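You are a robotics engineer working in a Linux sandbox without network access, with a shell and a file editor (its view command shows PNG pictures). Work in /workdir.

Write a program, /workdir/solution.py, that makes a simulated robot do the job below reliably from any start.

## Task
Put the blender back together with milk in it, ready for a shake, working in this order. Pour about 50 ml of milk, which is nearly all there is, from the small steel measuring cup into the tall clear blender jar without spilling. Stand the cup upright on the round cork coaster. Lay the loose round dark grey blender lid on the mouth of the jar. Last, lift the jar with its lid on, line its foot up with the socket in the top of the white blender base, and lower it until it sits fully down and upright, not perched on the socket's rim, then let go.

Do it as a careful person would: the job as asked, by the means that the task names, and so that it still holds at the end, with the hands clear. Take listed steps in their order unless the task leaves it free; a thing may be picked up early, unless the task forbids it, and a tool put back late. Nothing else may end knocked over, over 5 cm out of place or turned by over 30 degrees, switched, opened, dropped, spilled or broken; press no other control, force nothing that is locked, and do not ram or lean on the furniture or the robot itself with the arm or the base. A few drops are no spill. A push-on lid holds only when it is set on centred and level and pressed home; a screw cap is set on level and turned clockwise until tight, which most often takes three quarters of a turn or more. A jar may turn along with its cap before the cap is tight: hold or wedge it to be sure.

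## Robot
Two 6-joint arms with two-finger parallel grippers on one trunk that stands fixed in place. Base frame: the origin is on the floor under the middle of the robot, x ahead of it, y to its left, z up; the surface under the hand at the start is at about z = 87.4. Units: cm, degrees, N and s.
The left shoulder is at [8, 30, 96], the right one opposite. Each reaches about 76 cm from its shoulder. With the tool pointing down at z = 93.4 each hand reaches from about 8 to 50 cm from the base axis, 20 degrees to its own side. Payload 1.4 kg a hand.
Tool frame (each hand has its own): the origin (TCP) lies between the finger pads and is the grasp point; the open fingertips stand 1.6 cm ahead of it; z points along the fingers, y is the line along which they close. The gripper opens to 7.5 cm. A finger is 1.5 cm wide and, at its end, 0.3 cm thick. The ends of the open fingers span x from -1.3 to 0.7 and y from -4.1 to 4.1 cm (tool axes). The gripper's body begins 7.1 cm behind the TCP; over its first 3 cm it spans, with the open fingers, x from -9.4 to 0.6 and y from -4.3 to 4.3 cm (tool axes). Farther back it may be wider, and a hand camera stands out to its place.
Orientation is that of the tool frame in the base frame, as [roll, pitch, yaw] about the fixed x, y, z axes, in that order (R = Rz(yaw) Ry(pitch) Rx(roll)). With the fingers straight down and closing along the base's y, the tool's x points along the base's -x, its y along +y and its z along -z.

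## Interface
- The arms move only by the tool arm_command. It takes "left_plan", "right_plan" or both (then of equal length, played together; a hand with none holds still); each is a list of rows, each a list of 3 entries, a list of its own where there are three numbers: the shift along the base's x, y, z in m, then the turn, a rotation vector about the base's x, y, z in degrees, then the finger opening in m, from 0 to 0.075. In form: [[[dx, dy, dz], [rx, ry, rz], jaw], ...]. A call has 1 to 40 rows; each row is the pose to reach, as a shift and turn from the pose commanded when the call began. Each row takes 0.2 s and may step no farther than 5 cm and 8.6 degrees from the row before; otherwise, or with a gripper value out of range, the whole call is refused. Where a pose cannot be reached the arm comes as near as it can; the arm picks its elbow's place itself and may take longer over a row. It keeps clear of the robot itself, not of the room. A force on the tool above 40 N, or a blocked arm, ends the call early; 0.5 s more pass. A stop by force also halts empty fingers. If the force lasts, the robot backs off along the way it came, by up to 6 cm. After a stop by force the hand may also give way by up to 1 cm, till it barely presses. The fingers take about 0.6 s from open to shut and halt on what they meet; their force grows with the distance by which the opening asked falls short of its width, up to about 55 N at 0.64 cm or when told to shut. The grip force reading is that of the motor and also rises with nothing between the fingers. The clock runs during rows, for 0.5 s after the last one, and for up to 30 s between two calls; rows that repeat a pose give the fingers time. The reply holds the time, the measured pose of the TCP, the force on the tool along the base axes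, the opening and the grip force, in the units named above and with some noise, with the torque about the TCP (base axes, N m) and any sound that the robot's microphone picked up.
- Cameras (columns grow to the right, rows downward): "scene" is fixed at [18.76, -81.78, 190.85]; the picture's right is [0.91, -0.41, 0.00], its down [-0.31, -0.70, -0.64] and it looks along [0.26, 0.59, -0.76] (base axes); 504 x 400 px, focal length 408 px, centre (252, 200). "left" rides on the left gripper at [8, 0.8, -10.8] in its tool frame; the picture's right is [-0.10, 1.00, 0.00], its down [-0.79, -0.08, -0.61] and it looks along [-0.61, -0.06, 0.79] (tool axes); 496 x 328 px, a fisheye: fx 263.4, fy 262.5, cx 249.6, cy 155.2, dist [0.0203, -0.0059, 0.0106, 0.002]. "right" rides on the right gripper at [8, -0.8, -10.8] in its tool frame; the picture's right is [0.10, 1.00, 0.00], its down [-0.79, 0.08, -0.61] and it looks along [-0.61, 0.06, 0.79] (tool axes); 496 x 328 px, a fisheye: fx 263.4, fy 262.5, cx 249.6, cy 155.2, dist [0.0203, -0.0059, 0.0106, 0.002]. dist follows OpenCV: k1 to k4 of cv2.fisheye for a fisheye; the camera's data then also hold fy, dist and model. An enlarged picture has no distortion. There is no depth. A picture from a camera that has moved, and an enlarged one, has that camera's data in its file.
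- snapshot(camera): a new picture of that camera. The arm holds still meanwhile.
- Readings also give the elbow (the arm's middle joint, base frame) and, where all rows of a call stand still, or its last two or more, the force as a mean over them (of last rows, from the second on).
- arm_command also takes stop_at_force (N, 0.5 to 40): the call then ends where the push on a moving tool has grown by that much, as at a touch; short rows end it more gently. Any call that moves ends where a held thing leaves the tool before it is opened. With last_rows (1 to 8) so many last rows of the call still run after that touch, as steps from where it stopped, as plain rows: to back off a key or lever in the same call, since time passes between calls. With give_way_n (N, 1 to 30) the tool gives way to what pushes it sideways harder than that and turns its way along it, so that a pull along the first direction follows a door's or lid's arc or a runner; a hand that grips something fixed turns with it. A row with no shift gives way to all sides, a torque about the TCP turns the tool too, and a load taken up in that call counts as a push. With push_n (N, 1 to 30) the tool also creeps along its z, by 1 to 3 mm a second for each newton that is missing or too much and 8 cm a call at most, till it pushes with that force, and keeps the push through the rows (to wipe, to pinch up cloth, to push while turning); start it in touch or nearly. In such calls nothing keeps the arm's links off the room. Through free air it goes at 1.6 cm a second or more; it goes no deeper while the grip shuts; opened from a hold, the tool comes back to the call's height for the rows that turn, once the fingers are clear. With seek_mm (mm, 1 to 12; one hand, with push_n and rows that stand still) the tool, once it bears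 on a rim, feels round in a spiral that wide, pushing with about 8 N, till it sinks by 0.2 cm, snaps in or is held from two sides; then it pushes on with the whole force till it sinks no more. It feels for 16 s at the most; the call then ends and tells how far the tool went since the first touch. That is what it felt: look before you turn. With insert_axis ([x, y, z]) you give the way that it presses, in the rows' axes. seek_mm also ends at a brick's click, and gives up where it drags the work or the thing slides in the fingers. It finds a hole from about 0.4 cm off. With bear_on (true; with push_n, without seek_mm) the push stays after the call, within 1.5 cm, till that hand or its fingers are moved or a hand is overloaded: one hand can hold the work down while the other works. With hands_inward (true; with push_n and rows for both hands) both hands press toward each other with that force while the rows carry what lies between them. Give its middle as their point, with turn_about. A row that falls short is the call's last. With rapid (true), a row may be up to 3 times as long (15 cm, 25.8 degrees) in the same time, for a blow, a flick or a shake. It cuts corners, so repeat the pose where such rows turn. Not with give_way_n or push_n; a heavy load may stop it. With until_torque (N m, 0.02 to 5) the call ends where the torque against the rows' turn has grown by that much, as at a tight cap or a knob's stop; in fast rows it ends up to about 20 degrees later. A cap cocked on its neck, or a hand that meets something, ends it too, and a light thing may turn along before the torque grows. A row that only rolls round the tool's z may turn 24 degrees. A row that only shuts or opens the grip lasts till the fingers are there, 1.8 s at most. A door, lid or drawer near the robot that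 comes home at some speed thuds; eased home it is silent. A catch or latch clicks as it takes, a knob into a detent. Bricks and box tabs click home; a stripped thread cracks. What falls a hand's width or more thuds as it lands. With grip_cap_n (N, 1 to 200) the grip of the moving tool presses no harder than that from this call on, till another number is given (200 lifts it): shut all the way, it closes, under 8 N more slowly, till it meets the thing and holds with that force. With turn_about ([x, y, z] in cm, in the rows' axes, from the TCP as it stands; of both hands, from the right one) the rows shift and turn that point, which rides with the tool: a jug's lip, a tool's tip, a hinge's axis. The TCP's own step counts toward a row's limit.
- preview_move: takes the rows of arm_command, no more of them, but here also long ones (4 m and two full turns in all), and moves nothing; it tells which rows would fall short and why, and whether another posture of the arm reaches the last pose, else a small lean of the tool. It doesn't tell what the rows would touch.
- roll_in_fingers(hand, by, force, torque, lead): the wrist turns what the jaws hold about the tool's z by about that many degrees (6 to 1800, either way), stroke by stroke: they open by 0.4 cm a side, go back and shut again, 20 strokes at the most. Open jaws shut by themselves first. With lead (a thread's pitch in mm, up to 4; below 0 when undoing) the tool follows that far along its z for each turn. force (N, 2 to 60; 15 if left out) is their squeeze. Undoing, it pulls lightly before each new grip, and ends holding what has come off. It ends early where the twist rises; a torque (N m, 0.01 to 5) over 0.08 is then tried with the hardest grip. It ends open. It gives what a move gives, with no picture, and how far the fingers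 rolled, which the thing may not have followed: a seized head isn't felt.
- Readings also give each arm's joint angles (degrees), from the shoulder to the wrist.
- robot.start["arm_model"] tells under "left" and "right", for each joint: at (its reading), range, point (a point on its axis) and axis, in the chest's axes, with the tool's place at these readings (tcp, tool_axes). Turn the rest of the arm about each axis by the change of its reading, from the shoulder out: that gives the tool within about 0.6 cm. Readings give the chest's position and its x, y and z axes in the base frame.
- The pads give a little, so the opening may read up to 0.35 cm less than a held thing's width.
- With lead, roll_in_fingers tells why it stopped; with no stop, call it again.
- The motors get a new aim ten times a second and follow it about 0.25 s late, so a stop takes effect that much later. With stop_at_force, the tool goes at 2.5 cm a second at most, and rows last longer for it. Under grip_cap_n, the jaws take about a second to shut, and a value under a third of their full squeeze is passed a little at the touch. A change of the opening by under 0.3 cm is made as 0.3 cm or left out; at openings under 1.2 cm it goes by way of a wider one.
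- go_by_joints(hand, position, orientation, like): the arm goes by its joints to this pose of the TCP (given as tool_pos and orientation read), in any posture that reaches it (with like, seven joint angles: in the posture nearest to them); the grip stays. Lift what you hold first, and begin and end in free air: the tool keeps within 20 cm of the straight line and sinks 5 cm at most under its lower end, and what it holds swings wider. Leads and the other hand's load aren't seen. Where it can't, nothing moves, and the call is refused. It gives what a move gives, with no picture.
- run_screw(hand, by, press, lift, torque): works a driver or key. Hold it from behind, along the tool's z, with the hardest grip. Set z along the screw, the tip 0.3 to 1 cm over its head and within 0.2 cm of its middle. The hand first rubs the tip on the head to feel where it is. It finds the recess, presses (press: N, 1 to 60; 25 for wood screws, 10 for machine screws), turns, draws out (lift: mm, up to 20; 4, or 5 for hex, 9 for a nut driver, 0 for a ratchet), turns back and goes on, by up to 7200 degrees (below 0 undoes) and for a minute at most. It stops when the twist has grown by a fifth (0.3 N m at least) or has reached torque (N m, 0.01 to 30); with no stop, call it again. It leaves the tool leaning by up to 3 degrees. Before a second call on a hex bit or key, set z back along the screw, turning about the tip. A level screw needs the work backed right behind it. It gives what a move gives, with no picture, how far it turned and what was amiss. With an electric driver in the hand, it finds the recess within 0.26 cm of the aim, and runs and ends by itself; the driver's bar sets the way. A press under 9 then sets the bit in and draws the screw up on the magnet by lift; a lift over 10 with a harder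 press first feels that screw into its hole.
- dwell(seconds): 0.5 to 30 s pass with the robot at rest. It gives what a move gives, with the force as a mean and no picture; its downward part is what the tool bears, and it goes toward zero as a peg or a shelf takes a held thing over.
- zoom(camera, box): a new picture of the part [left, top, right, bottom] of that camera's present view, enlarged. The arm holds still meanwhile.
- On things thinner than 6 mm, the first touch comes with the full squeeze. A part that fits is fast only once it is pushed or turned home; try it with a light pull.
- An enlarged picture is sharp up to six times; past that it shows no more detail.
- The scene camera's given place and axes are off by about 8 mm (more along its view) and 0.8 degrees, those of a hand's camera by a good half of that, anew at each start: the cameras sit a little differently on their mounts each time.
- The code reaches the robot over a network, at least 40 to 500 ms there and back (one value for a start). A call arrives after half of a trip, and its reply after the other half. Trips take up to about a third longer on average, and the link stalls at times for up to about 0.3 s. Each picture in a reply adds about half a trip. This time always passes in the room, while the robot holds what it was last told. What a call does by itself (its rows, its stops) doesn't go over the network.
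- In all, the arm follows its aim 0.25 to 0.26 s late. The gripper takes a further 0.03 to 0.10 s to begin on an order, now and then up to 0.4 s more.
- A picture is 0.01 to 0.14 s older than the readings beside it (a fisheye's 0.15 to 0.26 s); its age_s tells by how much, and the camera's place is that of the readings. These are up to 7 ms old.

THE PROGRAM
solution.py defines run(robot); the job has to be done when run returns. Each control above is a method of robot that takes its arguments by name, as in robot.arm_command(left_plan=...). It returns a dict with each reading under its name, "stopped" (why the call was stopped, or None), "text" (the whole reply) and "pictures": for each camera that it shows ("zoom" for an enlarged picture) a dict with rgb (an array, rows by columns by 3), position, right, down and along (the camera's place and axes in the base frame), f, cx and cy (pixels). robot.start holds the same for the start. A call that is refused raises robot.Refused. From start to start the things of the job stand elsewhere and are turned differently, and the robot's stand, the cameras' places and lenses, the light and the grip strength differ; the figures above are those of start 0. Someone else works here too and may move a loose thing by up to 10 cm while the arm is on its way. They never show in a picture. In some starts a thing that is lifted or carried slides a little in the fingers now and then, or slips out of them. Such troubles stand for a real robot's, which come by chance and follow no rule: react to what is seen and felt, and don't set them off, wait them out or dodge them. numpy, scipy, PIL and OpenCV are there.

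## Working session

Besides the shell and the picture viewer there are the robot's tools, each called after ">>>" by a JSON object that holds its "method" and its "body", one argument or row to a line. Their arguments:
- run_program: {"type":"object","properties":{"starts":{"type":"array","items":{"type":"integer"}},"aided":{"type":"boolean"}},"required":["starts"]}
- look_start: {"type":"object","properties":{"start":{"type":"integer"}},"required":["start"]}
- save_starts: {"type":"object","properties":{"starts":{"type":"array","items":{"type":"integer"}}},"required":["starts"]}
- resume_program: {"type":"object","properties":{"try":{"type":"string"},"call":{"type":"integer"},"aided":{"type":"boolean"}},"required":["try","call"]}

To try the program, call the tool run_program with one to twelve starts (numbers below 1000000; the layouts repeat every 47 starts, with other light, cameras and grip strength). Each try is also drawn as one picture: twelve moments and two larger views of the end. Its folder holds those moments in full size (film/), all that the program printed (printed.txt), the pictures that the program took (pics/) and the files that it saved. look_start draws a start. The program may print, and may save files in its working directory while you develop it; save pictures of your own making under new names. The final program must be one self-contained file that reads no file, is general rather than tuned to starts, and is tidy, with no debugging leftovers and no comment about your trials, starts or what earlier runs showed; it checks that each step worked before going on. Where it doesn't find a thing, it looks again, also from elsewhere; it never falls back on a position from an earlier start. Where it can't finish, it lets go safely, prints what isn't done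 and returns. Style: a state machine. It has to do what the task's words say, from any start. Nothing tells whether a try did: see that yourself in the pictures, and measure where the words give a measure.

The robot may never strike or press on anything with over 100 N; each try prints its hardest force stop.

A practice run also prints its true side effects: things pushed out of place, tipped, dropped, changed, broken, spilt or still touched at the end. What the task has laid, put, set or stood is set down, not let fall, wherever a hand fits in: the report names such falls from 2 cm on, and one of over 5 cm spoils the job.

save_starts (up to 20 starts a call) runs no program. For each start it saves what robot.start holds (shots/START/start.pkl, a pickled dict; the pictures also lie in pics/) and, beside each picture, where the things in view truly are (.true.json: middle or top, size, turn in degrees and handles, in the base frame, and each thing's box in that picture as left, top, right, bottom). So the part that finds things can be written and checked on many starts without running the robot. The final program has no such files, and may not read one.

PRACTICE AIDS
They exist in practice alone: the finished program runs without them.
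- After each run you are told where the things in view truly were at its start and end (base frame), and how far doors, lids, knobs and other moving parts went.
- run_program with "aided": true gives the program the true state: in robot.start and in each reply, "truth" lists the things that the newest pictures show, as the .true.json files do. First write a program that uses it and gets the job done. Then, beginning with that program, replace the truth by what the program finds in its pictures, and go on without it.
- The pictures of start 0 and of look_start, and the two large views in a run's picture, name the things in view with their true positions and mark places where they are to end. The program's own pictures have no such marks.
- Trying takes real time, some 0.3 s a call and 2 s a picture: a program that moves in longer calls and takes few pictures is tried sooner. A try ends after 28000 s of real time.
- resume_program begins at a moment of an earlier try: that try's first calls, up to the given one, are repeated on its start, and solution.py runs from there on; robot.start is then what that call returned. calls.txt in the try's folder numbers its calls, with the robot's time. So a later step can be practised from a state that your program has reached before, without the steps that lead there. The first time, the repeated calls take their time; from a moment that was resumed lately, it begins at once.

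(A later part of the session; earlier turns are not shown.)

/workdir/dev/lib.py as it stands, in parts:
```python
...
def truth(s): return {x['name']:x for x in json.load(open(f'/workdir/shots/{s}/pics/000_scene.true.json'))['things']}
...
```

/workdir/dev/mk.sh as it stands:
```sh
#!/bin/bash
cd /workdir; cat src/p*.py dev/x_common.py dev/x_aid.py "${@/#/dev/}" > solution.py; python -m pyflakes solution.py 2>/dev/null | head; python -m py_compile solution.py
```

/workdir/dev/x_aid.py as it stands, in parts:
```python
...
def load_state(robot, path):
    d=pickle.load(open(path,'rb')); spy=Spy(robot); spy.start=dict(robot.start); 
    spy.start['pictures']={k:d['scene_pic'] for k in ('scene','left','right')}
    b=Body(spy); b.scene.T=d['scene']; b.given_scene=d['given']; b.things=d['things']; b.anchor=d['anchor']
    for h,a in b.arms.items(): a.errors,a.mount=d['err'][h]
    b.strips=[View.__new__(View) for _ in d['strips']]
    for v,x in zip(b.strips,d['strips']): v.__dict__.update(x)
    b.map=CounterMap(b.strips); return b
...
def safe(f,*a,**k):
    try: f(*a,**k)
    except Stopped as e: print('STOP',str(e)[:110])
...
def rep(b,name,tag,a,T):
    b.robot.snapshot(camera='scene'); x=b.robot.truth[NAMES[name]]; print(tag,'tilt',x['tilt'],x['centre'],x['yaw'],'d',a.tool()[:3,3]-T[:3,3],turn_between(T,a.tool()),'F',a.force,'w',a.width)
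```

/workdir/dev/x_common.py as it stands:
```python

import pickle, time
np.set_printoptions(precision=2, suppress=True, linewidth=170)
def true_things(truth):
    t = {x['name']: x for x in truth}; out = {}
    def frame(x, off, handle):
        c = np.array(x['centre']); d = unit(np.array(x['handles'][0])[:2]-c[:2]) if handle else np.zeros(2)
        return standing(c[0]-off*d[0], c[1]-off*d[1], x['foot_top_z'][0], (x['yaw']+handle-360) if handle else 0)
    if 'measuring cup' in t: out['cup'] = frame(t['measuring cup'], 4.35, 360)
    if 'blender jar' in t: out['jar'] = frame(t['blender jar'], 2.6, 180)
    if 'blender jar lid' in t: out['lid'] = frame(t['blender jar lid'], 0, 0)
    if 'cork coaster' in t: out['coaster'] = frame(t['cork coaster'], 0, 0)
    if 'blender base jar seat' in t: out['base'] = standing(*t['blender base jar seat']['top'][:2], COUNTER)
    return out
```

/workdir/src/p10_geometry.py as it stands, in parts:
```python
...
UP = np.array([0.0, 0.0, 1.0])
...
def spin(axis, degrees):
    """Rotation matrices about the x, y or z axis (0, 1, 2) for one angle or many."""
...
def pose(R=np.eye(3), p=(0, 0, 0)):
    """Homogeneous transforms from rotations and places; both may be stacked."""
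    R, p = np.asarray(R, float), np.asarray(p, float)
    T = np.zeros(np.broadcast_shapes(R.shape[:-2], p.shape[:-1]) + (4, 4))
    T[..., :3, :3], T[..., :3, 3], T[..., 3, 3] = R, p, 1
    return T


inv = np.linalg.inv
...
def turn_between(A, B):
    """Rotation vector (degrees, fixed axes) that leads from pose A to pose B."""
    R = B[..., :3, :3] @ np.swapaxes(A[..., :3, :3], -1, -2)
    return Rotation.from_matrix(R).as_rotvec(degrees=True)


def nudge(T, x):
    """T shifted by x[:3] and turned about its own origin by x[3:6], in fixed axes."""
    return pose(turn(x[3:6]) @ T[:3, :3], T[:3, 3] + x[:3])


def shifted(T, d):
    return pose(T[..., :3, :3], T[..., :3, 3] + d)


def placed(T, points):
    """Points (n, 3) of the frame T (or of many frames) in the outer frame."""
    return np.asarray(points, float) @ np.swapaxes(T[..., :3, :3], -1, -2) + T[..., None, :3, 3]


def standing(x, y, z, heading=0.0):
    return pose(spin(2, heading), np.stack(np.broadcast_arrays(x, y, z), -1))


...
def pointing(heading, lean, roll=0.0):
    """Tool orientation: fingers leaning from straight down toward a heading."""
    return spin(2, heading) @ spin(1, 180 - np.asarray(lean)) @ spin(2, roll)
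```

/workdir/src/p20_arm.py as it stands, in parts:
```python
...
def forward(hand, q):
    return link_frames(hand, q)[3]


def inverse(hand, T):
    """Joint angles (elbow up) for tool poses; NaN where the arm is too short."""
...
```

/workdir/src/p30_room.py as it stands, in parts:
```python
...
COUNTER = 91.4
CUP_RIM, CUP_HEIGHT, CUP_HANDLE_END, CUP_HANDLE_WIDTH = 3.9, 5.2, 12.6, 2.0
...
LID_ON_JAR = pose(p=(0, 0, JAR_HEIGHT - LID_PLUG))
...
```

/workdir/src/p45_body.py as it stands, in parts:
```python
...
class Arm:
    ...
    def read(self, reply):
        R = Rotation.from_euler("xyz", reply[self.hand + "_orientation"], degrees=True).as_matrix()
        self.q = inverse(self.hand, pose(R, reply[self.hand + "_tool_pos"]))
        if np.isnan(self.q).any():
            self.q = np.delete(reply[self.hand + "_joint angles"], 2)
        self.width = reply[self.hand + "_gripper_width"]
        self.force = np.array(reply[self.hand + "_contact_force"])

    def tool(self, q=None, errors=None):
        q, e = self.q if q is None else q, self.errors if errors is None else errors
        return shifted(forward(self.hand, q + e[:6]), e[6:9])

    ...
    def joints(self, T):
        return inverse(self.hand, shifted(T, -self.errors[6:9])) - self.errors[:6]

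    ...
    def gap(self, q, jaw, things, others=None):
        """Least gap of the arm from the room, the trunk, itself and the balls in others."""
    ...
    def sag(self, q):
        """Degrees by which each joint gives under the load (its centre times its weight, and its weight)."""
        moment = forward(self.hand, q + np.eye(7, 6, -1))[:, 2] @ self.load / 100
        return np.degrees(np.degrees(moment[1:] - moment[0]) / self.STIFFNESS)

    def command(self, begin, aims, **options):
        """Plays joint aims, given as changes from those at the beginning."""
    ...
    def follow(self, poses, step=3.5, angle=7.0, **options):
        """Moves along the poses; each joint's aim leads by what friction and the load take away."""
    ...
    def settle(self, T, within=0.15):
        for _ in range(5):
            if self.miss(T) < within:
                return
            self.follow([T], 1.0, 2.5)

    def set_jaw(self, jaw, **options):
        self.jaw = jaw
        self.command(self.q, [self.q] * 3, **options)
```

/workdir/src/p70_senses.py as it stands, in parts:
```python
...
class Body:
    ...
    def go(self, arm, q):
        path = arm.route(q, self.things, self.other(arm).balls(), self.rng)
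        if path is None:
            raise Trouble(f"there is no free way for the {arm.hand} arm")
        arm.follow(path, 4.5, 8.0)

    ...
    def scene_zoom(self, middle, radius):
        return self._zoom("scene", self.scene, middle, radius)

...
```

>>> {"method": "resume_program", "body": {
  "try": "009_start14",
  "call": 39,
  "aided": true
}}

```text
start 14: the program crashed; ended at 138 s after 21 calls; force stops 0; side effects: blender jar is still touched; picture: runs/014_start14/film.png
truly, at the start (base frame, cm): measuring cup middle [43.6, -30.4, 94.0], turned -170.0 degrees; blender jar middle [46.6, -16.4, 102.4], turned 6.0 degrees; cork coaster middle [41.8, 16.7, 91.6], turned -102.0 degrees; blender jar lid middle [50.0, -50.0, 93.5], turned -180.0 degrees; blender base jar seat top [76.5, -26.5, 104.9], turned -80.0 degrees; knotted salt sachet middle [47.5, 38.5, 95.5], turned 180.0 degrees; crumpled freezer bag middle [57.0, 54.0, 93.1], turned 180.0 degrees; small cutting board middle [56.0, 58.5, 91.6], turned -180.0 degrees; coffee carafe middle [46.1, -86.3, 104.2], turned 138.0 degrees; coffee maker brew button middle [41.0, -80.0, 118.6], slid to -0.0 (shut 0.0, open 0.3); corner cupboard door middle [25.3, -69.9, 48.7], turned to 0.0 degrees (shut 0.0, open 100.0); pot cupboard right door middle [39.9, 27.1, 48.7], turned to 0.0 degrees (shut 0.0, open 100.0)
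truly, at the end (base frame, cm): measuring cup middle [43.6, -30.4, 94.0], turned -170.0 degrees; blender jar middle [59.3, -28.6, 109.0], turned 6.0 degrees; cork coaster middle [41.8, 16.7, 91.6], turned -102.0 degrees; blender jar lid middle [50.0, -50.0, 93.5], turned -180.0 degrees; blender base jar seat top [76.5, -26.5, 104.9], turned -80.0 degrees; blender base dial middle [66.7, -28.2, 98.4], turned to 0.0 degrees (shut 0.0, open 140.0); kettle switch middle [69.4, -41.0, 95.2], turned to 0.0 degrees (shut 0.0, open 14.0); blender base middle [76.5, -26.5, 99.6], turned -80.0 degrees; kettle lid middle [78.8, -46.8, 112.9], turned to -0.0 degrees (shut 0.0, open 82.0); kettle middle [76.3, -48.2, 102.8], turned -150.0 degrees; broccoli floret middle [74.1, -5.6, 103.7], turned 105.0 degrees; broccoli floret middle [71.1, -2.9, 102.2], turned 12.0 degrees; knotted salt sachet middle [47.5, 38.5, 95.5], turned 180.0 degrees; broccoli floret middle [73.0, -2.8, 98.1], turned -123.0 degrees; broccoli floret middle [77.4, -5.4, 100.5], turned -75.0 degrees; broccoli floret middle [71.2, 1.6, 103.2], turned -129.0 degrees
truly, parts that move: coffee maker brew button slides from 0 (shut) to 3 (open) mm: -0 at the start, -0 to -0 on the way, -0 at the end; corner cupboard door turns from 0 (shut) to 100 (open) degrees: 0 at the start, 0 to 0 on the way, 0 at the end; pot cupboard right door turns from 0 (shut) to 100 (open) degrees: 0 at the start, 0 to 0 on the way, 0 at the end; blender base dial turns from 0 (shut) to 140 (open) degrees: 0 at the start, 0 to 0 on the way, 0 at the end; breakfast top drawer slides from 0 (shut) to 400 (open) mm: 0 at the start, 0 to 0 on the way, 0 at the end; kettle switch turns from 0 (shut) to 14 (open) degrees: 0 at the start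, 0 to 0 on the way, 0 at the end; kettle lid turns from 0 (shut) to 82 (open) degrees: -0 at the start, -0 to -0 on the way, -0 at the end
lifted tilt 1 [46.6, -16.4, 113.9] 7.0 d [ 0.1  -0.02 -0.2 ] [-0.26  0.25  0.07] F [-0.1 -0.6 -9.7] w 1.44
5mm 3rows dt 1.9 None [-0.03  0.04  0.34] [-0.11  0.17  0.  ] [ 0.2 -0.1 -9.2]
-5mm 1row dt 1.1 None [-0.02  0.01 -0.  ] [ 0.06 -0.08 -0.  ] [ 2.3  0.8 -3.7]
2mm 1row dt 1.0 None [-0.    0.01  0.  ] [-0. -0.  0.] [ 1.2  0.5 -4.9]
1mm 6rows dt 2.0 None [-0.01  0.03  0.01] [0.  0.  0.1] [ 0.8 -1.  -5. ]
still 1 dt 1.0 None [0. 0. 0.] [0. 0. 0.] [ 1.3 -0.5 -5.7]
still 5 dt 1.8 None [-0.01 -0.    0.01] [-0.  -0.  -0.1] [ 1.  -1.  -5.1]
far tilt 1 [60.4, -28.4, 117.0] 7.0 d [-0.07 -0.02 -0.07] [ 0.37 -0.3  -0.15] F [-4.5  1.1 -7.7] w 1.44
5mm 3rows dt 2.0 None [ 0.09 -0.02  0.63] [-0.04 -0.26  0.09] [-5.1  1.2 -9.6]
-5mm 1row dt 1.5 stopped in row 1 (right hand): the arm was blocked; the commanded pose is now the measured one [-0.63  0.06 -6.29] [ 0.3  12.17  0.03] [-0.2 -0.5 -3.7]
time_s: 134.7
left_tool_pos: [14.17, 43.84, 99.75]
left_orientation: [180.0, 21.6, -120.0]
left_contact_force: [0.9, -0.3, 0.4]
left_ft_torque: [0.0, 0.03, 0.01]
left_gripper_width: 7.49
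left_grip_force: 0.1
left_joint angles: [-59.5, -35.1, 0.0, 124.9, 68.6, 90.2, 0.5]
left_elbow: [-0.71, 18.69, 11
Traceback (most recent call last):
  File "solution.py", line 857, in run
    raw('-5mm 1row',[[0,0,-.5]])
    ~~~^^^^^^^^^^^^^^^^^^^^^^^^^
  File "solution.py", line 854, in raw
    print(r['text'][:300]); a.follow([shifted(a.tool(),[0,0,3])]); a.follow([U]); print('back',a.tool()[:3,3]-U[:3,3])
                                                                   ~~~~~~~~^^^^^
  File "solution.py", line 479, in follow
    self.command(begin, aims, **options)
    ~~~~~~~~~~~~^^^^^^^^^^^^^^^^^^^^^^^^
  File "solution.py", line 467, in command
    raise Stopped(reply["stopped"])
<run_path>.Stopped: stopped in row 3 (right hand): the arm was blocked; the commanded pose is now the measured one
```

```bash
cd /workdir/dev; cat > e8.py <<'E'
def run(robot):
    b=load_state(robot,'/workdir/runs/009_start14/state.pkl'); a=b.arms['left']
    def raw(rows,**k):
        r=b.robot.arm_command(left_plan=[[[x/100 for x in d],list(w),0] for d,w in rows],**k); a.read(r); return r
    a.set_jaw(0)
    for lean,y,k in ((8,30,{}),(48,29,{})):
        T=pose(pointing(0,lean),[42,y,COUNTER+1.7]); b.go(a,a.joints(shifted(T,[0,0,4]))); a.settle(shifted(T,[0,0,4])); a.follow([T],1.0)
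        C=forward('left',a.q+a.lag)
        for i in range(30):
            d=np.array([0,0,-1.0 if i<2 else -0.4]); C=shifted(C,d); q0=a.q
            r=raw([(d,np.zeros(3))]*3,**k); e=C[:3,3]-forward('left',q0)[:3,3]
            if i>1 and (r['stopped'] or i%3==0): print(lean,'lead %.1f'%np.linalg.norm(e),'ang %.1f'%np.linalg.norm(turn_between(C,forward('left',q0))),inverse('left',C)-q0,a.force,r['stopped'] and r['stopped'][:50])
            if r['stopped']: break
        raw([(np.array([0,0,z]),np.zeros(3)) for z in (3,6,8)])
E
./mk.sh e8.py
```

```text
(no output)
```

>>> {"method": "resume_program", "body": {
  "try": "009_start14",
  "call": 39
}}

```text
start 14: the program ran to its end; ended at 147 s after 33 calls; force stops 2, the hardest at 41 N; side effects: none; picture: runs/015_start14/film.png
truly, at the start (base frame, cm): measuring cup middle [43.6, -30.4, 94.0], turned -170.0 degrees; blender jar middle [46.6, -16.4, 102.4], turned 6.0 degrees; cork coaster middle [41.8, 16.7, 91.6], turned -102.0 degrees; blender jar lid middle [50.0, -50.0, 93.5], turned -180.0 degrees; blender base jar seat top [76.5, -26.5, 104.9], turned -80.0 degrees; knotted salt sachet middle [47.5, 38.5, 95.5], turned 180.0 degrees; crumpled freezer bag middle [57.0, 54.0, 93.1], turned 180.0 degrees; small cutting board middle [56.0, 58.5, 91.6], turned -180.0 degrees; coffee carafe middle [46.1, -86.3, 104.2], turned 138.0 degrees; coffee maker brew button middle [41.0, -80.0, 118.6], slid to -0.0 (shut 0.0, open 0.3); corner cupboard door middle [25.3, -69.9, 48.7], turned to 0.0 degrees (shut 0.0, open 100.0); pot cupboard right door middle [39.9, 27.1, 48.7], turned to 0.0 degrees (shut 0.0, open 100.0)
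truly, at the end (base frame, cm): measuring cup middle [43.6, -30.4, 94.0], turned -170.0 degrees; blender jar middle [46.6, -16.4, 102.4], turned 6.0 degrees; cork coaster middle [41.8, 16.7, 91.6], turned -102.0 degrees; blender jar lid middle [50.0, -50.0, 93.5], turned -180.0 degrees; blender base jar seat top [76.5, -26.5, 104.9], turned -80.0 degrees; knotted salt sachet middle [47.5, 38.5, 95.5], turned 180.0 degrees; crumpled freezer bag middle [57.0, 54.0, 93.1], turned 180.0 degrees; broccoli floret middle [68.2, 8.7, 105.2], turned -104.0 degrees; small cutting board middle [56.0, 58.5, 91.6], turned -180.0 degrees; broccoli floret middle [68.3, 5.1, 101.3], turned -31.0 degrees; broccoli floret middle [74.1, 11.6, 102.7], turned 177.0 degrees; broccoli floret middle [72.5, 6.4, 103.8], turned 90.0 degrees; broccoli floret middle [78.6, 14.8, 101.6], turned 153.0 degrees; broccoli floret middle [70.0, 0.7, 98.8], turned 165.0 degrees; broccoli floret middle [71.2, 1.6, 103.2], turned -129.0 degrees; aluminium dutch pot middle [-7.3, -76.5, 97.7], turned -155.0 degrees
truly, parts that move: coffee maker brew button slides from 0 (shut) to 3 (open) mm: -0 at the start, -0 to -0 on the way, -0 at the end; corner cupboard door turns from 0 (shut) to 100 (open) degrees: 0 at the start, 0 to 0 on the way, 0 at the end; pot cupboard right door turns from 0 (shut) to 100 (open) degrees: 0 at the start, 0 to 0 on the way, 0 at the end
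8 lead 2.5 ang 1.2 [-0.2   2.02  2.96 -3.79  0.24 -0.3 ] [ 2.9 -1.  15.2] None
8 lead 3.6 ang 2.1 [-0.2   3.53  3.53 -4.97  0.22 -0.3 ] [ 0.3  0.2 19.6] None
8 lead 4.7 ang 2.9 [-0.21  5.02  4.08 -6.21  0.21 -0.3 ] [-2.8 -0.2 25.1] None
8 lead 5.8 ang 3.3 [-0.15  6.29  4.76 -7.76  0.23 -0.24] [-3.2 -0.2 28.7] None
8 lead 6.5 ang 3.0 [-0.21  7.05  5.46 -9.52  0.21 -0.3 ] [-5.4  0.2 33.1] None
8 lead 7.6 ang 3.4 [ -0.18   8.4    6.3  -11.31   0.22  -0.27] [ 0.  -0.1  6.1] stopped in row 2 (left hand): the force on the too
48 lead 2.2 ang 1.7 [ 0.14  2.97  2.03 -3.31  0.1  -0.05] [-11.4   1.1  15.7] None
48 lead 3.0 ang 3.0 [ 0.09  3.78  2.26 -3.05  0.02 -0.06] [-1.   0.4  2.2] stopped in row 2 (left hand): the force on the too
```

```bash
cd /workdir/dev; cat > e7.py <<'E'
def grip(beta,lean,z,depth=2.6): return pose(pointing(180+beta,lean),[np.interp(z,[9,17.8],[10.7,11.5]),0,z])@pose(p=(0,0,depth))
def run(robot):
    b=load_state(robot,'/workdir/runs/009_start14/state.pkl'); a=b.arms['right']
    J=b.things['jar']; G=grip(0,92,12.5); T=J@G; P=T@pose(p=(0,0,-6))
    a.set_jaw(5.0); b.go(a,a.joints(P)); a.settle(P); a.follow([T],1.5); a.settle(T); a.set_jaw(0)
    safe(a.bear,5.2,placed(inv(G),[[0,0,9]])[0])
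    U=shifted(T,[0,0,16]); safe(a.follow,[U],2.0)
    U=standing(60,1.5,COUNTER+19,210)@G; safe(a.follow,[U],2.5,5); print('sag',a.sag(a.q),a.q)
    def raw(tag,rows,hand='right',both=None,**k):
        t=b.robot.last['time_s']; p=a.tool()
        plan={hand+'_plan':[[[x/100 for x in d[:3]],list(d[3:]) or [0,0,0],0 if hand=='right' else 0.075] for d in rows]}
        if both: plan['left_plan']=[[[0,0,0.01*(i%2)],[0,0,0],0.075] for i in range(len(rows))]
        r=b.robot.arm_command(**plan,**k); a.read(r)
        print(tag,'dt %.1f'%(r['time_s']-t),r['stopped'] and r['stopped'][:52],a.tool()[:3,3]-p[:3,3],'%.1f'%np.linalg.norm(turn_between(p,a.tool())))
        if r['stopped']:
            a.command(a.q,np.linspace(a.q,a.joints(U)+a.sag(a.joints(U)),6)[1:])
        else: back(1.0)
    def back(dz):
        q=a.joints(shifted(U,[0,0,-dz])); a.command(a.q,[a.q,q-0.0][1:]+[a.joints(shifted(U,[0,0,-dz/2])),a.joints(U)])
    r=b.robot.dwell(seconds=1.5); print('dwell',r['stopped'])
    raw('left only',[[0,0,1],[0,0,2],[0,0,1],[0,0,0]],'left')
    raw('still 1',[[0,0,0]])
    raw('still 6',[[0,0,0]]*6)
    raw('up .5mm/row',[[0,0,.05*i] for i in range(1,11)])
    raw('up 1mm/row',[[0,0,.1*i] for i in range(1,11)])
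    raw('down 2mm/row',[[0,0,-.2*i] for i in range(1,11)])
    raw('jump,then still 5',[[0,0,1]]*6)
    raw('still rapid',[[0,0,0]]*6,rapid=True)
    raw('down stop_at_force',[[0,0,-.1*i] for i in range(1,11)],stop_at_force=30)
    raw('still give_way',[[0,0,0]]*6,give_way_n=30)
    z=a.tool()[:3,2]
    raw('roll jiggle',[[0,0,0,*(z*(1.5 if i%2 else -1.5))] for i in range(6)]+[[0,0,0]])
    raw('still, left moves',[[0,0,0]]*6,both=True)
E
./mk.sh e7.py
```

```text
(no output)
```

>>> {"method": "resume_program", "body": {
  "try": "009_start14",
  "call": 39
}}

```text
start 14: the program crashed; ended at 161 s after 28 calls; force stops 0; side effects: blender jar is still touched; picture: runs/016_start14/film.png
truly, at the start (base frame, cm): measuring cup middle [43.6, -30.4, 94.0], turned -170.0 degrees; blender jar middle [46.6, -16.4, 102.4], turned 6.0 degrees; cork coaster middle [41.8, 16.7, 91.6], turned -102.0 degrees; blender jar lid middle [50.0, -50.0, 93.5], turned -180.0 degrees; blender base jar seat top [76.5, -26.5, 104.9], turned -80.0 degrees; knotted salt sachet middle [47.5, 38.5, 95.5], turned 180.0 degrees; crumpled freezer bag middle [57.0, 54.0, 93.1], turned 180.0 degrees; small cutting board middle [56.0, 58.5, 91.6], turned -180.0 degrees; coffee carafe middle [46.1, -86.3, 104.2], turned 138.0 degrees; coffee maker brew button middle [41.0, -80.0, 118.6], slid to -0.0 (shut 0.0, open 0.3); corner cupboard door middle [25.3, -69.9, 48.7], turned to 0.0 degrees (shut 0.0, open 100.0); pot cupboard right door middle [39.9, 27.1, 48.7], turned to 0.0 degrees (shut 0.0, open 100.0)
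truly, at the end (base frame, cm): measuring cup middle [43.6, -30.4, 94.0], turned -170.0 degrees; blender jar middle [59.6, 1.1, 118.3], turned 30.0 degrees; cork coaster middle [41.8, 16.7, 91.6], turned -102.0 degrees; blender jar lid middle [50.0, -50.0, 93.5], turned -180.0 degrees; blender base jar seat top [76.5, -26.5, 104.9], turned -80.0 degrees; broccoli floret middle [68.4, 8.9, 105.2], turned -105.0 degrees; broccoli floret middle [71.3, 1.8, 103.2], turned -130.0 degrees; broccoli floret middle [71.2, -2.7, 102.2], turned 11.0 degrees; broccoli floret middle [68.4, 5.3, 101.3], turned -32.0 degrees; broccoli floret middle [72.7, 6.6, 103.8], turned 89.0 degrees; broccoli floret middle [74.1, -5.5, 103.7], turned 104.0 degrees; broccoli floret middle [70.0, 0.9, 98.8], turned 164.0 degrees; broccoli floret middle [75.3, 1.6, 103.5], turned -166.0 degrees; broccoli floret middle [70.4, 11.0, 100.8], turned -108.0 degrees; broccoli floret middle [77.9, 9.0, 104.4], turned -36.0 degrees; broccoli floret middle [74.3, 11.7, 102.7], turned 176.0 degrees
truly, parts that move: coffee maker brew button slides from 0 (shut) to 3 (open) mm: -0 at the start, -0 to -0 on the way, -0 at the end; corner cupboard door turns from 0 (shut) to 100 (open) degrees: 0 at the start, 0 to 0 on the way, 0 at the end; pot cupboard right door turns from 0 (shut) to 100 (open) degrees: 0 at the start, 0 to 0 on the way, 0 at the end; blender base dial turns from 0 (shut) to 140 (open) degrees: 0 at the start, 0 to 0 on the way, 0 at the end; breakfast top drawer slides from 0 (shut) to 400 (open) mm: 0 at the start, 0 to 0 on the way, 0 at the end; kettle switch turns from 0 (shut) to 14 (open) degrees: 0 at the start, 0 to 0 on the way, 0 at the end
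sag [ 0.   -2.26 -2.14 -9.74  0.01  0.09] [29.84  6.14 86.95 -6.44 89.19  1.64]
dwell None
left only dt 1.6 None [ 0.02 -0.01  0.08] 0.0
still 1 dt 1.0 None [0.   0.   0.01] 0.0
still 6 dt 2.0 None [ 0.01 -0.    0.01] 0.1
up .5mm/row dt 2.8 None [-0.   -0.03  0.89] 0.7
up 1mm/row dt 2.9 None [-0.14 -0.06  1.59] 0.8
down 2mm/row dt 3.3 stopped in row 10 (right hand): the arm was blocked; [-0.47 -0.21 -9.08] 13.7
jump,then still 5 dt 2.0 None [0.25 0.26 0.8 ] 0.3
still rapid dt 2.5 stopped in row 6 (right hand): the arm was blocked;  [-0.49 -0.33 -6.36] 12.3
down stop_at_force dt 3.3 stopped in row 10 (right hand): the arm was blocked; [ 0.83  0.59 -7.92] 12.9
Traceback (most recent call last):
  File "solution.py", line 870, in run
    raw('down stop_at_force',[[0,0,-.1*i] for i in range(1,11)],stop_at_force=30)
    ~~~^^^^^^^^^^^^^^^^^^^^^^^^^^^^^^^^^^^^^^^^^^^^^^^^^^^^^^^^^^^^^^^^^^^^^^^^^^
  File "solution.py", line 857, in raw
    a.command(a.q,np.linspace(a.q,a.joints(U)+a.sag(a.joints(U)),6)[1:])
    ~~~~~~~~~^^^^^^^^^^^^^^^^^^^^^^^^^^^^^^^^^^^^^^^^^^^^^^^^^^^^^^^^^^^
  File "solution.py", line 467, in command
    raise Stopped(reply["stopped"])
<run_path>.Stopped: stopped in row 5 (right hand): the arm was blocked; the commanded pose is now the measured one
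```

```bash
cd /workdir/dev; cat > e7.py <<'E'
def grip(beta,lean,z,depth=2.6): return pose(pointing(180+beta,lean),[np.interp(z,[9,17.8],[10.7,11.5]),0,z])@pose(p=(0,0,depth))
def run(robot):
    b=load_state(robot,'/workdir/runs/009_start14/state.pkl'); a=b.arms['right']
    J=b.things['jar']; G=grip(0,92,12.5); T=J@G; P=T@pose(p=(0,0,-6))
    a.set_jaw(5.0); b.go(a,a.joints(P)); a.settle(P); a.follow([T],1.5); a.settle(T); a.set_jaw(0)
    st={'C':forward('right',a.q+a.lag)}; inner=b.robot.r.arm_command
    def tracked(**k):
        before=forward('right',a.q); r=inner(**k); d,w,_=k['right_plan'][-1]; st['C']=nudge(st['C'],np.r_[np.array(d)*100,w])
        if r['stopped']: st['C']=before
        b.robot.last=r; return r
    b.robot.__dict__['arm_command']=tracked
    safe(a.bear,5.2,placed(inv(G),[[0,0,9]])[0])
    U=shifted(T,[0,0,16]); safe(a.follow,[U],2.0)
    def show():
        M=forward('right',a.q); return 'lead %.2f ang %.1f'%(np.linalg.norm(st['C'][:3,3]-M[:3,3]),np.linalg.norm(turn_between(M,st['C'])))+' dq %s F %s |F| %.1f'%((inverse('right',st['C'])-a.q)[1:4],a.force,np.linalg.norm(a.force))
    for x,y,z,h in ((50,-20,19,190),(56,-24,22,187),(62,-26,24,185),(68,-27,25,183),(75,-27,25,183)):
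        U=standing(x,y,COUNTER+z,h)@G; safe(a.follow,[shifted(U,[0,0,-2]),U],1.5,4); print('at',x,show())
        for i in range(14):
            last=show(); r=b.robot.arm_command(right_plan=[[[0,0,-.0012],[0,0.2,0],0]]); a.read(r)
            if r['stopped']: print('  blocked after',last); break
        else: print('  never',show())
        safe(a.follow,[shifted(U,[0,0,0])],1.0,2)
E
./mk.sh e7.py
```

```text
(no output)
```

>>> {"method": "resume_program", "body": {
  "try": "009_start14",
  "call": 39
}}

```text
start 14: the program ran to its end; ended at 174 s after 35 calls; force stops 0; side effects: blender jar is still touched; picture: runs/017_start14/film.png
truly, at the start (base frame, cm): measuring cup middle [43.6, -30.4, 94.0], turned -170.0 degrees; blender jar middle [46.6, -16.4, 102.4], turned 6.0 degrees; cork coaster middle [41.8, 16.7, 91.6], turned -102.0 degrees; blender jar lid middle [50.0, -50.0, 93.5], turned -180.0 degrees; blender base jar seat top [76.5, -26.5, 104.9], turned -80.0 degrees; knotted salt sachet middle [47.5, 38.5, 95.5], turned 180.0 degrees; crumpled freezer bag middle [57.0, 54.0, 93.1], turned 180.0 degrees; small cutting board middle [56.0, 58.5, 91.6], turned -180.0 degrees; coffee carafe middle [46.1, -86.3, 104.2], turned 138.0 degrees; coffee maker brew button middle [41.0, -80.0, 118.6], slid to -0.0 (shut 0.0, open 0.3); corner cupboard door middle [25.3, -69.9, 48.7], turned to 0.0 degrees (shut 0.0, open 100.0); pot cupboard right door middle [39.9, 27.1, 48.7], turned to 0.0 degrees (shut 0.0, open 100.0)
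truly, at the end (base frame, cm): measuring cup middle [43.6, -30.4, 94.0], turned -170.0 degrees; blender jar middle [70.3, -28.1, 116.7], turned 1.0 degrees; cork coaster middle [41.8, 16.7, 91.6], turned -102.0 degrees; blender jar lid middle [50.0, -50.0, 93.5], turned -180.0 degrees; blender base jar seat top [80.6, -26.0, 104.9], turned -77.0 degrees; blender base dial middle [70.9, -28.3, 98.4], turned to 0.0 degrees (shut 0.0, open 140.0); kettle lid middle [78.8, -46.8, 112.9], turned to -0.0 degrees (shut 0.0, open 82.0); blender base middle [80.6, -26.0, 99.6], turned -77.0 degrees; kettle switch middle [69.4, -41.0, 95.2], turned to 0.0 degrees (shut 0.0, open 14.0); broccoli floret middle [74.1, -5.6, 103.7], turned 105.0 degrees; kettle middle [76.3, -48.2, 102.8], turned -150.0 degrees; broccoli floret middle [71.1, -2.9, 102.2], turned 12.0 degrees; broccoli floret middle [77.4, -5.4, 100.5], turned -75.0 degrees; knotted salt sachet middle [47.5, 38.5, 95.5], turned 180.0 degrees; broccoli floret middle [81.7, -4.8, 101.1], turned -158.0 degrees; blender base plug middle [97.8, -18.3, 112.1], turned -90.0 degrees
truly, parts that move: coffee maker brew button slides from 0 (shut) to 3 (open) mm: -0 at the start, -0 to -0 on the way, -0 at the end; corner cupboard door turns from 0 (shut) to 100 (open) degrees: 0 at the start, 0 to 0 on the way, 0 at the end; pot cupboard right door turns from 0 (shut) to 100 (open) degrees: 0 at the start, 0 to 0 on the way, 0 at the end; blender base dial turns from 0 (shut) to 140 (open) degrees: 0 at the start, 0 to 0 on the way, 0 at the end; breakfast top drawer slides from 0 (shut) to 400 (open) mm: 0 at the start, 0 to 0 on the way, 0 at the end; kettle switch turns from 0 (shut) to 14 (open) degrees: 0 at the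 start, 0 to 0 on the way, 0 at the end; kettle lid turns from 0 (shut) to 82 (open) degrees: -0 at the start, -0 to -0 on the way, -0 at the end
STOP stopped in row 6 (right hand): the arm was blocked; the commanded pose is now the measured one
at 50 lead 6.77 ang 12.4 dq [-1.37 -2.93 -8.03] F [-1.8 -0.9 -9.1] |F| 9.3
  blocked after lead 6.64 ang 12.6 dq [-1.42 -2.4  -8.71] F [-1.3 -0.6 -7.1] |F| 7.2
STOP stopped in row 10 (right hand): the arm was blocked; the commanded pose is now the measured one
at 56 lead 2.32 ang 1.8 dq [-2.88 -1.17  3.67] F [-2.6  0.4 -9. ] |F| 9.4
  blocked after lead 2.23 ang 1.8 dq [-2.83 -1.18  3.92] F [-1.7  1.3 -7.8] |F| 8.1
STOP stopped in row 11 (right hand): the arm was blocked; the commanded pose is now the measured one
at 62 lead 2.56 ang 1.5 dq [-3.32  0.32  1.58] F [ -5.    0.6 -10.7] |F| 11.8
  blocked after lead 2.53 ang 1.6 dq [-3.41  0.62  1.26] F [ -6.5  -0.3 -14. ] |F| 15.4
STOP stopped in row 12 (right hand): the arm was blocked; the commanded pose is now the measured one
at 68 lead 2.03 ang 1.1 dq [-3.63  2.53  0.74] F [-5.5  0.3 -9.7] |F| 11.2
  blocked after lead 2.11 ang 1.2 dq [-3.78  2.84  0.16] F [ -7.6   0.  -10.8] |F| 13.2
STOP stopped in row 12 (right hand): the arm was blocked; the commanded pose is now the measured one
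at 75 lead 2.46 ang 0.8 dq [-5.23  5.39 -0.54] F [ -8.7  -1.2 -11.5] |F| 14.5
  blocked after lead 2.92 ang 1.4 dq [-5.67  5.57 -1.23] F [-5.   0.1 -8.5] |F| 9.9
STOP stopped in row 11 (right hand): the arm was blocked; the commanded pose is now the measured one
```

```bash
cd /workdir/dev; for r in 017 016; do awk 'NR>=39{printf "%s:%.1f ",$1,$2-p}{p=$2}' ../runs/${r}_start14/calls.txt; echo; done
```

```text
39:6.1 40:2.1 41:11.0 42:0.9 43:1.0 44:1.1 45:2.3 46:1.8 47:2.5 48:3.2 49:3.1 50:1.0 51:1.0 52:1.6 53:3.3 54:3.4 55:1.0 56:1.7 57:3.6 58:3.2 59:1.0 60:1.5 61:3.7 62:3.1 63:1.0 64:1.0 65:1.1 66:1.5 67:3.7 68:3.2 69:1.1 70:1.0 71:1.0 72:1.1 73:1.5 74:3.5 
39:6.1 40:2.0 41:10.6 42:1.1 43:2.2 44:1.0 45:1.8 46:2.1 47:3.3 48:3.2 49:2.3 50:1.6 51:1.4 52:1.0 53:1.4 54:2.0 55:1.4 56:2.8 57:1.5 58:2.9 59:1.4 60:3.3 61:1.9 62:2.0 63:1.7 64:2.5 65:1.8 66:3.3 67:2.3 
```

```bash
cd /workdir/dev; cat > e7.py <<'E'
def grip(beta,lean,z,depth=2.6): return pose(pointing(180+beta,lean),[np.interp(z,[9,17.8],[10.7,11.5]),0,z])@pose(p=(0,0,depth))
def run(robot):
    b=load_state(robot,'/workdir/runs/009_start14/state.pkl'); a=b.arms['right']
    J=b.things['jar']; G=grip(0,92,12.5); T=J@G; P=T@pose(p=(0,0,-6))
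    a.set_jaw(5.0); b.go(a,a.joints(P)); a.settle(P); a.follow([T],1.5); a.settle(T); a.set_jaw(0)
    safe(a.bear,5.2,placed(inv(G),[[0,0,9]])[0])
    safe(a.follow,[shifted(T,[0,0,18])],2.0)
    U=standing(54,18,COUNTER+19,225)@G; A=standing(47,-2,COUNTER+17,215)@G
    def home(): safe(a.follow,[A],3.5); safe(a.follow,[shifted(U,[0,0,-2]),U],2.5,5)
    home(); print(a.sag(a.q),a.q); s=np.array([.707,-.707,0]); r=np.array([.707,.707,0]); z=UP; out=[]
    def raw(tag,rows,**k):
        p=a.tool(); rr=b.robot.arm_command(right_plan=[[(np.array(d)/100).tolist(),[0,0,0],0] for d in rows],**k); a.read(rr)
        print(tag,'BLOCK' if rr['stopped'] else 'ok','' if rr['stopped'] else '%.1f %.0f'%(a.tool()[2,3]-p[2,3],a.force[2]),end='; '); home()
    L=lambda *p,n=4: [x for u,v in zip((0*z,)+p,p) for x in np.linspace(u,v,n+1)[1:]]
    raw('up1',L(z)); raw('up3',L(3*z)); raw('up3slow',L(3*z,n=12)); raw('up3+still',L(3*z)+[3*z]*4)
    raw('side1',L(s)); raw('side3',L(3*s)); raw('side8',L(8*s)); raw('in3',L(-3*r)); raw('in10',L(-10*r))
    raw('dn2up2',L(-2*z,0*z)); raw('dn2up2side',L(-2*z+.5*s,.5*s)); raw('dn3up1',L(-3*z,-2*z)); raw('dn5up2',L(-5*z,-3*z)); raw('up3dn1',L(3*z,2*z))
    raw('dn1',L(-z)); raw('dn4fast',L(-4*z,n=1)); raw('dn4',L(-4*z)); raw('still',[0*z]*3)
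E
./mk.sh e7.py
```

```text
(no output)
```

>>> {"method": "resume_program", "body": {
  "try": "009_start14",
  "call": 39
}}

```text
start 14: the program ran to its end; ended at 289 s after 64 calls; force stops 0; side effects: blender jar is still touched; picture: runs/018_start14/film.png
truly, at the start (base frame, cm): measuring cup middle [43.6, -30.4, 94.0], turned -170.0 degrees; blender jar middle [46.6, -16.4, 102.4], turned 6.0 degrees; cork coaster middle [41.8, 16.7, 91.6], turned -102.0 degrees; blender jar lid middle [50.0, -50.0, 93.5], turned -180.0 degrees; blender base jar seat top [76.5, -26.5, 104.9], turned -80.0 degrees; knotted salt sachet middle [47.5, 38.5, 95.5], turned 180.0 degrees; crumpled freezer bag middle [57.0, 54.0, 93.1], turned 180.0 degrees; small cutting board middle [56.0, 58.5, 91.6], turned -180.0 degrees; coffee carafe middle [46.1, -86.3, 104.2], turned 138.0 degrees; coffee maker brew button middle [41.0, -80.0, 118.6], slid to -0.0 (shut 0.0, open 0.3); corner cupboard door middle [25.3, -69.9, 48.7], turned to 0.0 degrees (shut 0.0, open 100.0); pot cupboard right door middle [39.9, 27.1, 48.7], turned to 0.0 degrees (shut 0.0, open 100.0)
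truly, at the end (base frame, cm): measuring cup middle [43.6, -30.4, 94.0], turned -170.0 degrees; blender jar middle [52.7, 16.1, 120.4], turned 44.0 degrees; cork coaster middle [41.8, 16.7, 91.6], turned -102.0 degrees; blender jar lid middle [50.0, -50.0, 93.5], turned -180.0 degrees; blender base jar seat top [76.5, -26.5, 104.9], turned -80.0 degrees; broccoli floret middle [68.2, 8.7, 105.2], turned -104.0 degrees; broccoli floret middle [68.3, 5.1, 101.3], turned -31.0 degrees; broccoli floret middle [70.2, 10.8, 100.8], turned -107.0 degrees; broccoli floret middle [72.5, 6.4, 103.8], turned 90.0 degrees; broccoli floret middle [71.2, 1.6, 103.2], turned -129.0 degrees; broccoli floret middle [74.1, 11.6, 102.7], turned 177.0 degrees; broccoli floret middle [70.0, 0.7, 98.8], turned 165.0 degrees; broccoli floret middle [71.1, -2.9, 102.2], turned 12.0 degrees; knotted salt sachet middle [47.5, 38.5, 95.5], turned 180.0 degrees; broccoli floret middle [77.7, 8.9, 104.4], turned -36.0 degrees; broccoli floret middle [75.2, 1.5, 103.5], turned -165.0 degrees
truly, parts that move: coffee maker brew button slides from 0 (shut) to 3 (open) mm: -0 at the start, -0 to -0 on the way, -0 at the end; corner cupboard door turns from 0 (shut) to 100 (open) degrees: 0 at the start, 0 to 0 on the way, 0 at the end; pot cupboard right door turns from 0 (shut) to 100 (open) degrees: 0 at the start, 0 to 0 on the way, 0 at the end; blender base dial turns from 0 (shut) to 140 (open) degrees: 0 at the start, 0 to 0 on the way, 0 at the end; breakfast top drawer slides from 0 (shut) to 400 (open) mm: 0 at the start, 0 to 0 on the way, 0 at the end; kettle switch turns from 0 (shut) to 14 (open) degrees: 0 at the start, 0 to 0 on the way, 0 at the end
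STOP stopped in row 6 (right hand): the arm was blocked; the commanded pose is now the measured one
[ 0.   -2.46 -2.14 -9.79  0.01  0.1 ] [44.39 18.35 72.14 -5.38 88.77  1.86]
up1 ok 1.0 -11; up3 ok 3.1 -13; STOP stopped in row 10 (right hand): the arm was blocked; the commanded pose is now the measured one
up3slow ok 2.8 -11; STOP stopped in row 10 (right hand): the arm was blocked; the commanded pose is now the measured one
up3+still ok 3.3 -10; STOP stopped in row 10 (right hand): the arm was blocked; the commanded pose is now the measured one
side1 ok -0.1 -7; STOP stopped in row 9 (right hand): the arm was blocked; the commanded pose is now the measured one
side3 BLOCK ; STOP stopped in row 9 (right hand): the arm was blocked; the commanded pose is now the measured one
STOP stopped in row 15 (right hand): the arm was blocked; the commanded pose is now the measured one
side8 ok -0.9 -7; STOP stopped in row 9 (right hand): the arm was blocked; the commanded pose is now the measured one
in3 ok -0.8 1; STOP stopped in row 8 (right hand): the arm was blocked; the commanded pose is now the measured one
in10 BLOCK ; STOP stopped in row 6 (right hand): the arm was blocked; the commanded pose is now the measured one
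dn2up2 ok -0.1 -9; STOP stopped in row 9 (right hand): the arm was blocked; the commanded pose is now the measured one
dn2up2side ok -0.0 -14; STOP stopped in row 9 (right hand): the arm was blocked; the commanded pose is now the measured one
dn3up1 BLOCK ; dn5up2 BLOCK ; up3dn1 BLOCK ; STOP stopped in row 9 (right hand): the arm was blocked; the commanded pose is now the measured one
dn1 BLOCK ; STOP stopped in row 9 (right hand): the arm was blocked; the commanded pose is now the measured one
dn4fast BLOCK ; STOP stopped in row 10 (right hand): the arm was blocked; the commanded pose is now the measured one
dn4 BLOCK ; STOP stopped in row 10 (right hand): the arm was blocked; the commanded pose is now the measured one
STOP stopped in row 15 (right hand): the arm was blocked; the commanded pose is now the measured one
still BLOCK ; STOP stopped in row 10 (right hand): the arm was blocked; the commanded pose is now the measured one
```

```bash
cd /workdir/dev; python - <<'E'
s=open('e7.py').read()
s=s[:s.index("    U=standing(54")]+'''    U=standing(54,18,COUNTER+21,225)@G
    a.follow([U],3.5); s=np.array([.707,-.707,0]); z=UP
    def raw(tag,rows,**k):
        p=a.tool(); q0=a.q
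        try: rr=b.robot.arm_command(right_plan=[[(np.array(d[:3])/100).tolist(),list(d[3:]),0] for d in rows],**k); a.read(rr)
        except robot.Refused as e: print(tag,'refused',e); return
        print(tag,'BLOCK' if rr['stopped'] else 'ok','dz %.1f dq'%(a.tool()[2,3]-p[2,3]),(a.q-q0)[1:4],end='; ')
        try: a.follow([shifted(U,[0,0,-2]),U],2.5,5); print('home ok',end=' ')
        except Stopped: 
            print('home BLOCK',end=' '); a.command(a.q,np.linspace(a.q,a.joints(shifted(a.tool(),[0,0,0]))+[0,-3,-9,1,0,0],5)[1:]); print('(raised)',end=' ')
        print(a.tool()[:3,3]-U[:3,3],turn_between(U,a.tool())@s)
    def L(dz,pitch=0,n=4): return np.linspace(np.zeros(6),np.r_[dz*z,s*pitch],n+1)[1:]
    raw('dn2 giveway',L(-2),give_way_n=30); raw('dn2 torque',L(-2),until_torque=5); raw('dn2 pitchdown6',L(-2,-6)); raw('pitchdown1',L(0,-1)); raw('up.3',L(.3)); raw('up1 pitchup4',L(1,4))
    raw('dn2 giveway',L(-2),give_way_n=30); raw('pitchup giveway',L(0,3),give_way_n=30)
'''
open('e7.py','w').write(s)
E
./mk.sh e7.py
```

```text
(no output)
```

>>> {"method": "resume_program", "body": {
  "try": "009_start14",
  "call": 39
}}

```text
start 14: the program crashed; ended at 129 s after 12 calls; force stops 0; side effects: blender jar is still touched; picture: runs/019_start14/film.png
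truly, at the start (base frame, cm): measuring cup middle [43.6, -30.4, 94.0], turned -170.0 degrees; blender jar middle [46.6, -16.4, 102.4], turned 6.0 degrees; cork coaster middle [41.8, 16.7, 91.6], turned -102.0 degrees; blender jar lid middle [50.0, -50.0, 93.5], turned -180.0 degrees; blender base jar seat top [76.5, -26.5, 104.9], turned -80.0 degrees; knotted salt sachet middle [47.5, 38.5, 95.5], turned 180.0 degrees; crumpled freezer bag middle [57.0, 54.0, 93.1], turned 180.0 degrees; small cutting board middle [56.0, 58.5, 91.6], turned -180.0 degrees; coffee carafe middle [46.1, -86.3, 104.2], turned 138.0 degrees; coffee maker brew button middle [41.0, -80.0, 118.6], slid to -0.0 (shut 0.0, open 0.3); corner cupboard door middle [25.3, -69.9, 48.7], turned to 0.0 degrees (shut 0.0, open 100.0); pot cupboard right door middle [39.9, 27.1, 48.7], turned to 0.0 degrees (shut 0.0, open 100.0)
truly, at the end (base frame, cm): measuring cup middle [43.6, -30.4, 94.0], turned -170.0 degrees; blender jar middle [51.6, 15.1, 116.1], turned 45.0 degrees; cork coaster middle [41.8, 16.7, 91.6], turned -102.0 degrees; blender jar lid middle [50.0, -50.0, 93.5], turned -180.0 degrees; blender base jar seat top [76.5, -26.5, 104.9], turned -80.0 degrees; broccoli floret middle [68.2, 8.7, 105.2], turned -104.0 degrees; broccoli floret middle [68.3, 5.1, 101.3], turned -31.0 degrees; broccoli floret middle [70.2, 10.8, 100.8], turned -107.0 degrees; broccoli floret middle [72.5, 6.4, 103.8], turned 90.0 degrees; broccoli floret middle [71.2, 1.6, 103.2], turned -129.0 degrees; broccoli floret middle [74.1, 11.6, 102.7], turned 177.0 degrees; broccoli floret middle [70.0, 0.7, 98.8], turned 165.0 degrees; broccoli floret middle [70.7, 7.2, 97.1], turned 115.0 degrees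; broccoli floret middle [71.1, -2.9, 102.2], turned 12.0 degrees; broccoli floret middle [75.2, 1.5, 103.5], turned -165.0 degrees; broccoli floret middle [77.7, 8.9, 104.4], turned -36.0 degrees
truly, parts that move: coffee maker brew button slides from 0 (shut) to 3 (open) mm: -0 at the start, -0 to -0 on the way, -0 at the end; corner cupboard door turns from 0 (shut) to 100 (open) degrees: 0 at the start, 0 to 0 on the way, 0 at the end; pot cupboard right door turns from 0 (shut) to 100 (open) degrees: 0 at the start, 0 to 0 on the way, 0 at the end; blender base dial turns from 0 (shut) to 140 (open) degrees: 0 at the start, 0 to 0 on the way, 0 at the end; breakfast top drawer slides from 0 (shut) to 400 (open) mm: 0 at the start, 0 to 0 on the way, 0 at the end; kettle switch turns from 0 (shut) to 14 (open) degrees: 0 at the start, 0 to 0 on the way, 0 at the end
dn2 giveway BLOCK dz -9.8 dq [1.57 7.28 5.26]; home BLOCK Traceback (most recent call last):
  File "solution.py", line 856, in raw
    try: a.follow([shifted(U,[0,0,-2]),U],2.5,5); print('home ok',end=' ')
         ~~~~~~~~^^^^^^^^^^^^^^^^^^^^^^^^^^^^^^^
  File "solution.py", line 479, in follow
    self.command(begin, aims, **options)
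    ~~~~~~~~~~~~^^^^^^^^^^^^^^^^^^^^^^^^
  File "solution.py", line 467, in command
    raise Stopped(reply["stopped"])
<run_path>.Stopped: stopped in row 6 (right hand): the arm was blocked; the commanded pose is now the measured one

During handling of the above exception, another exception occurred:

Traceback (most recent call last):
  File "solution.py", line 861, in run
    raw('dn2 giveway',L(-2),give_way_n=30); raw('dn2 torque',L(-2),until_torque=5); raw('dn2 pitchdown6',L(-2,-6)); raw('pitchdown1',L(0,-1)); raw('up.3',L(.3)); raw('up1 pitchup4',L(1,4))
    ~~~^^^^^^^^^^^^^^^^^^^^^^^^^^^^^^^^^^^
  File "solution.py", line 858, in raw
    print('home BLOCK',end=' '); a.command(a.q,np.linspace(a.q,a.joints(shifted(a.tool(),[0,0,0]))+[0,-3,-9,1,0,0],5)[1:]); print('(raised)',end=' ')
                                 ~~~~~~~~~^^^^^^^^^^^^^^^^^^^^^^^^^^^^^^^^^^^^^^^^^^^^^^^^^^^^^^^^^^^^^^^^^^^^^^^^^^^^^^^^
  File "solution.py", line 467, in command
    raise Stopped(reply["stopped"])
<run_path>.Stopped: stopped in row 4 (right hand): the arm was blocked; the commanded pose is now the measured one
```

```bash
cd /workdir/dev; cat > e9.py <<'E'
def grip(beta,lean,z,depth=2.6): return pose(pointing(180+beta,lean),[np.interp(z,[9,17.8],[10.7,11.5]),0,z])@pose(p=(0,0,depth))
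def run(robot):
    b=load_state(robot,'/workdir/runs/009_start14/state.pkl'); a=b.arms['right']
    # cup by its handle
    C=b.things['cup']; G=pose(pointing(180,50),[7.5,0,4.9]); T=C@G; P=T@pose(p=(0,0,-5)); print(a.joints(T),a.gap(a.joints(T),4.5,b.things))
    a.set_jaw(4.5); b.go(a,a.joints(P)); a.settle(P); a.follow([T],1.5); a.settle(T); b.robot.snapshot(camera='right'); a.set_jaw(0); rep(b,'cup','gripped',a,T)
    U=shifted(T,[0,0,5]); a.follow([U],1.0); rep(b,'cup','lifted',a,U); b.robot.snapshot(camera='right')
    J=b.things['jar']; lip=np.array([0,CUP_RIM,CUP_HEIGHT])
    def poured(t,h=0,dz=1.5):
        R=spin(2,180+h)@spin(0,t); l=np.array([0,-CUP_RIM,CUP_HEIGHT]); return pose(R,J[:3,3]+spin(2,h)@[0,-2.0,22+dz]-R@l)@G
    V=shifted(poured(25,10,6),[-3,-10,0]); print(a.joints(V)); a.follow([shifted(U,[-3,-3,10]),V],1.5,4); rep(b,'cup','up',a,V)
    for t,dz in ((35,4.8),(45,4),(55,3),(62,2.5),(69,2),(76,1.5),(83,1.5),(92,1.5),(105,1.5)):
        V=poured(t,10,dz); a.follow([V],1.0,2); b.robot.dwell(seconds=1); rep(b,'cup','t%d'%t,a,V)
        if t in (55,69,83,105): b.scene_zoom(J[:3,3]+[0,0,15],18); b.robot.snapshot(camera='right')
    print(b.robot.truth['measuring cup'],b.robot.truth['blender jar'])
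    a.follow([poured(70,10,3),poured(35,10,6),shifted(poured(25,10,6),[-3,-10,0]),shifted(U,[-3,-3,10]),U],2.0,5); a.follow([T],1.0); a.set_jaw(4.5); a.follow([P],1.5); rep(b,'cup','free',a,P)
    # lid
    L=b.things['lid']; L=standing(*L[:3,3],-15); G=pose(pointing(0,50),[0,0,3.3]); T=L@G; P=T@pose(p=(0,0,-5)); print(a.joints(T),a.gap(a.joints(T),6.5,b.things))
    a.set_jaw(6.5); b.go(a,a.joints(P)); a.settle(P); a.follow([T],1.5); a.settle(T); a.set_jaw(0); rep(b,'lid','gripped',a,T)
    U=shifted(T,[0,0,8]); a.follow([U],1.5); rep(b,'lid','lifted',a,U)
    T=standing(*(J[:3,3]+[0,0,21]),18)@G; U=shifted(T,[0,0,2.2]); print(a.joints(U)); a.follow([shifted(U,[-3,-18,0]),U],2.5); a.settle(U); rep(b,'lid','over',a,U); print(inv(b.anchor)@J[:,3])
    b.scene_zoom(J[:3,3]+[0,0,22],12); b.robot.snapshot(camera='right')
    a.follow([shifted(T,[0,0,-.2])],0.5); rep(b,'lid','down',a,T); a.set_jaw(6.5); a.follow([T@pose(p=(0,0,-3.5))],1.5); rep(b,'lid','free',a,T); b.scene_zoom(J[:3,3]+[0,0,15],18)
    b.things['lid']=J@LID_ON_JAR; b.go(a,a.joints(J@grip(0,92,12.5)@pose(p=(0,0,-6))))
E
./mk.sh e9.py
```

```text
(no output)
```

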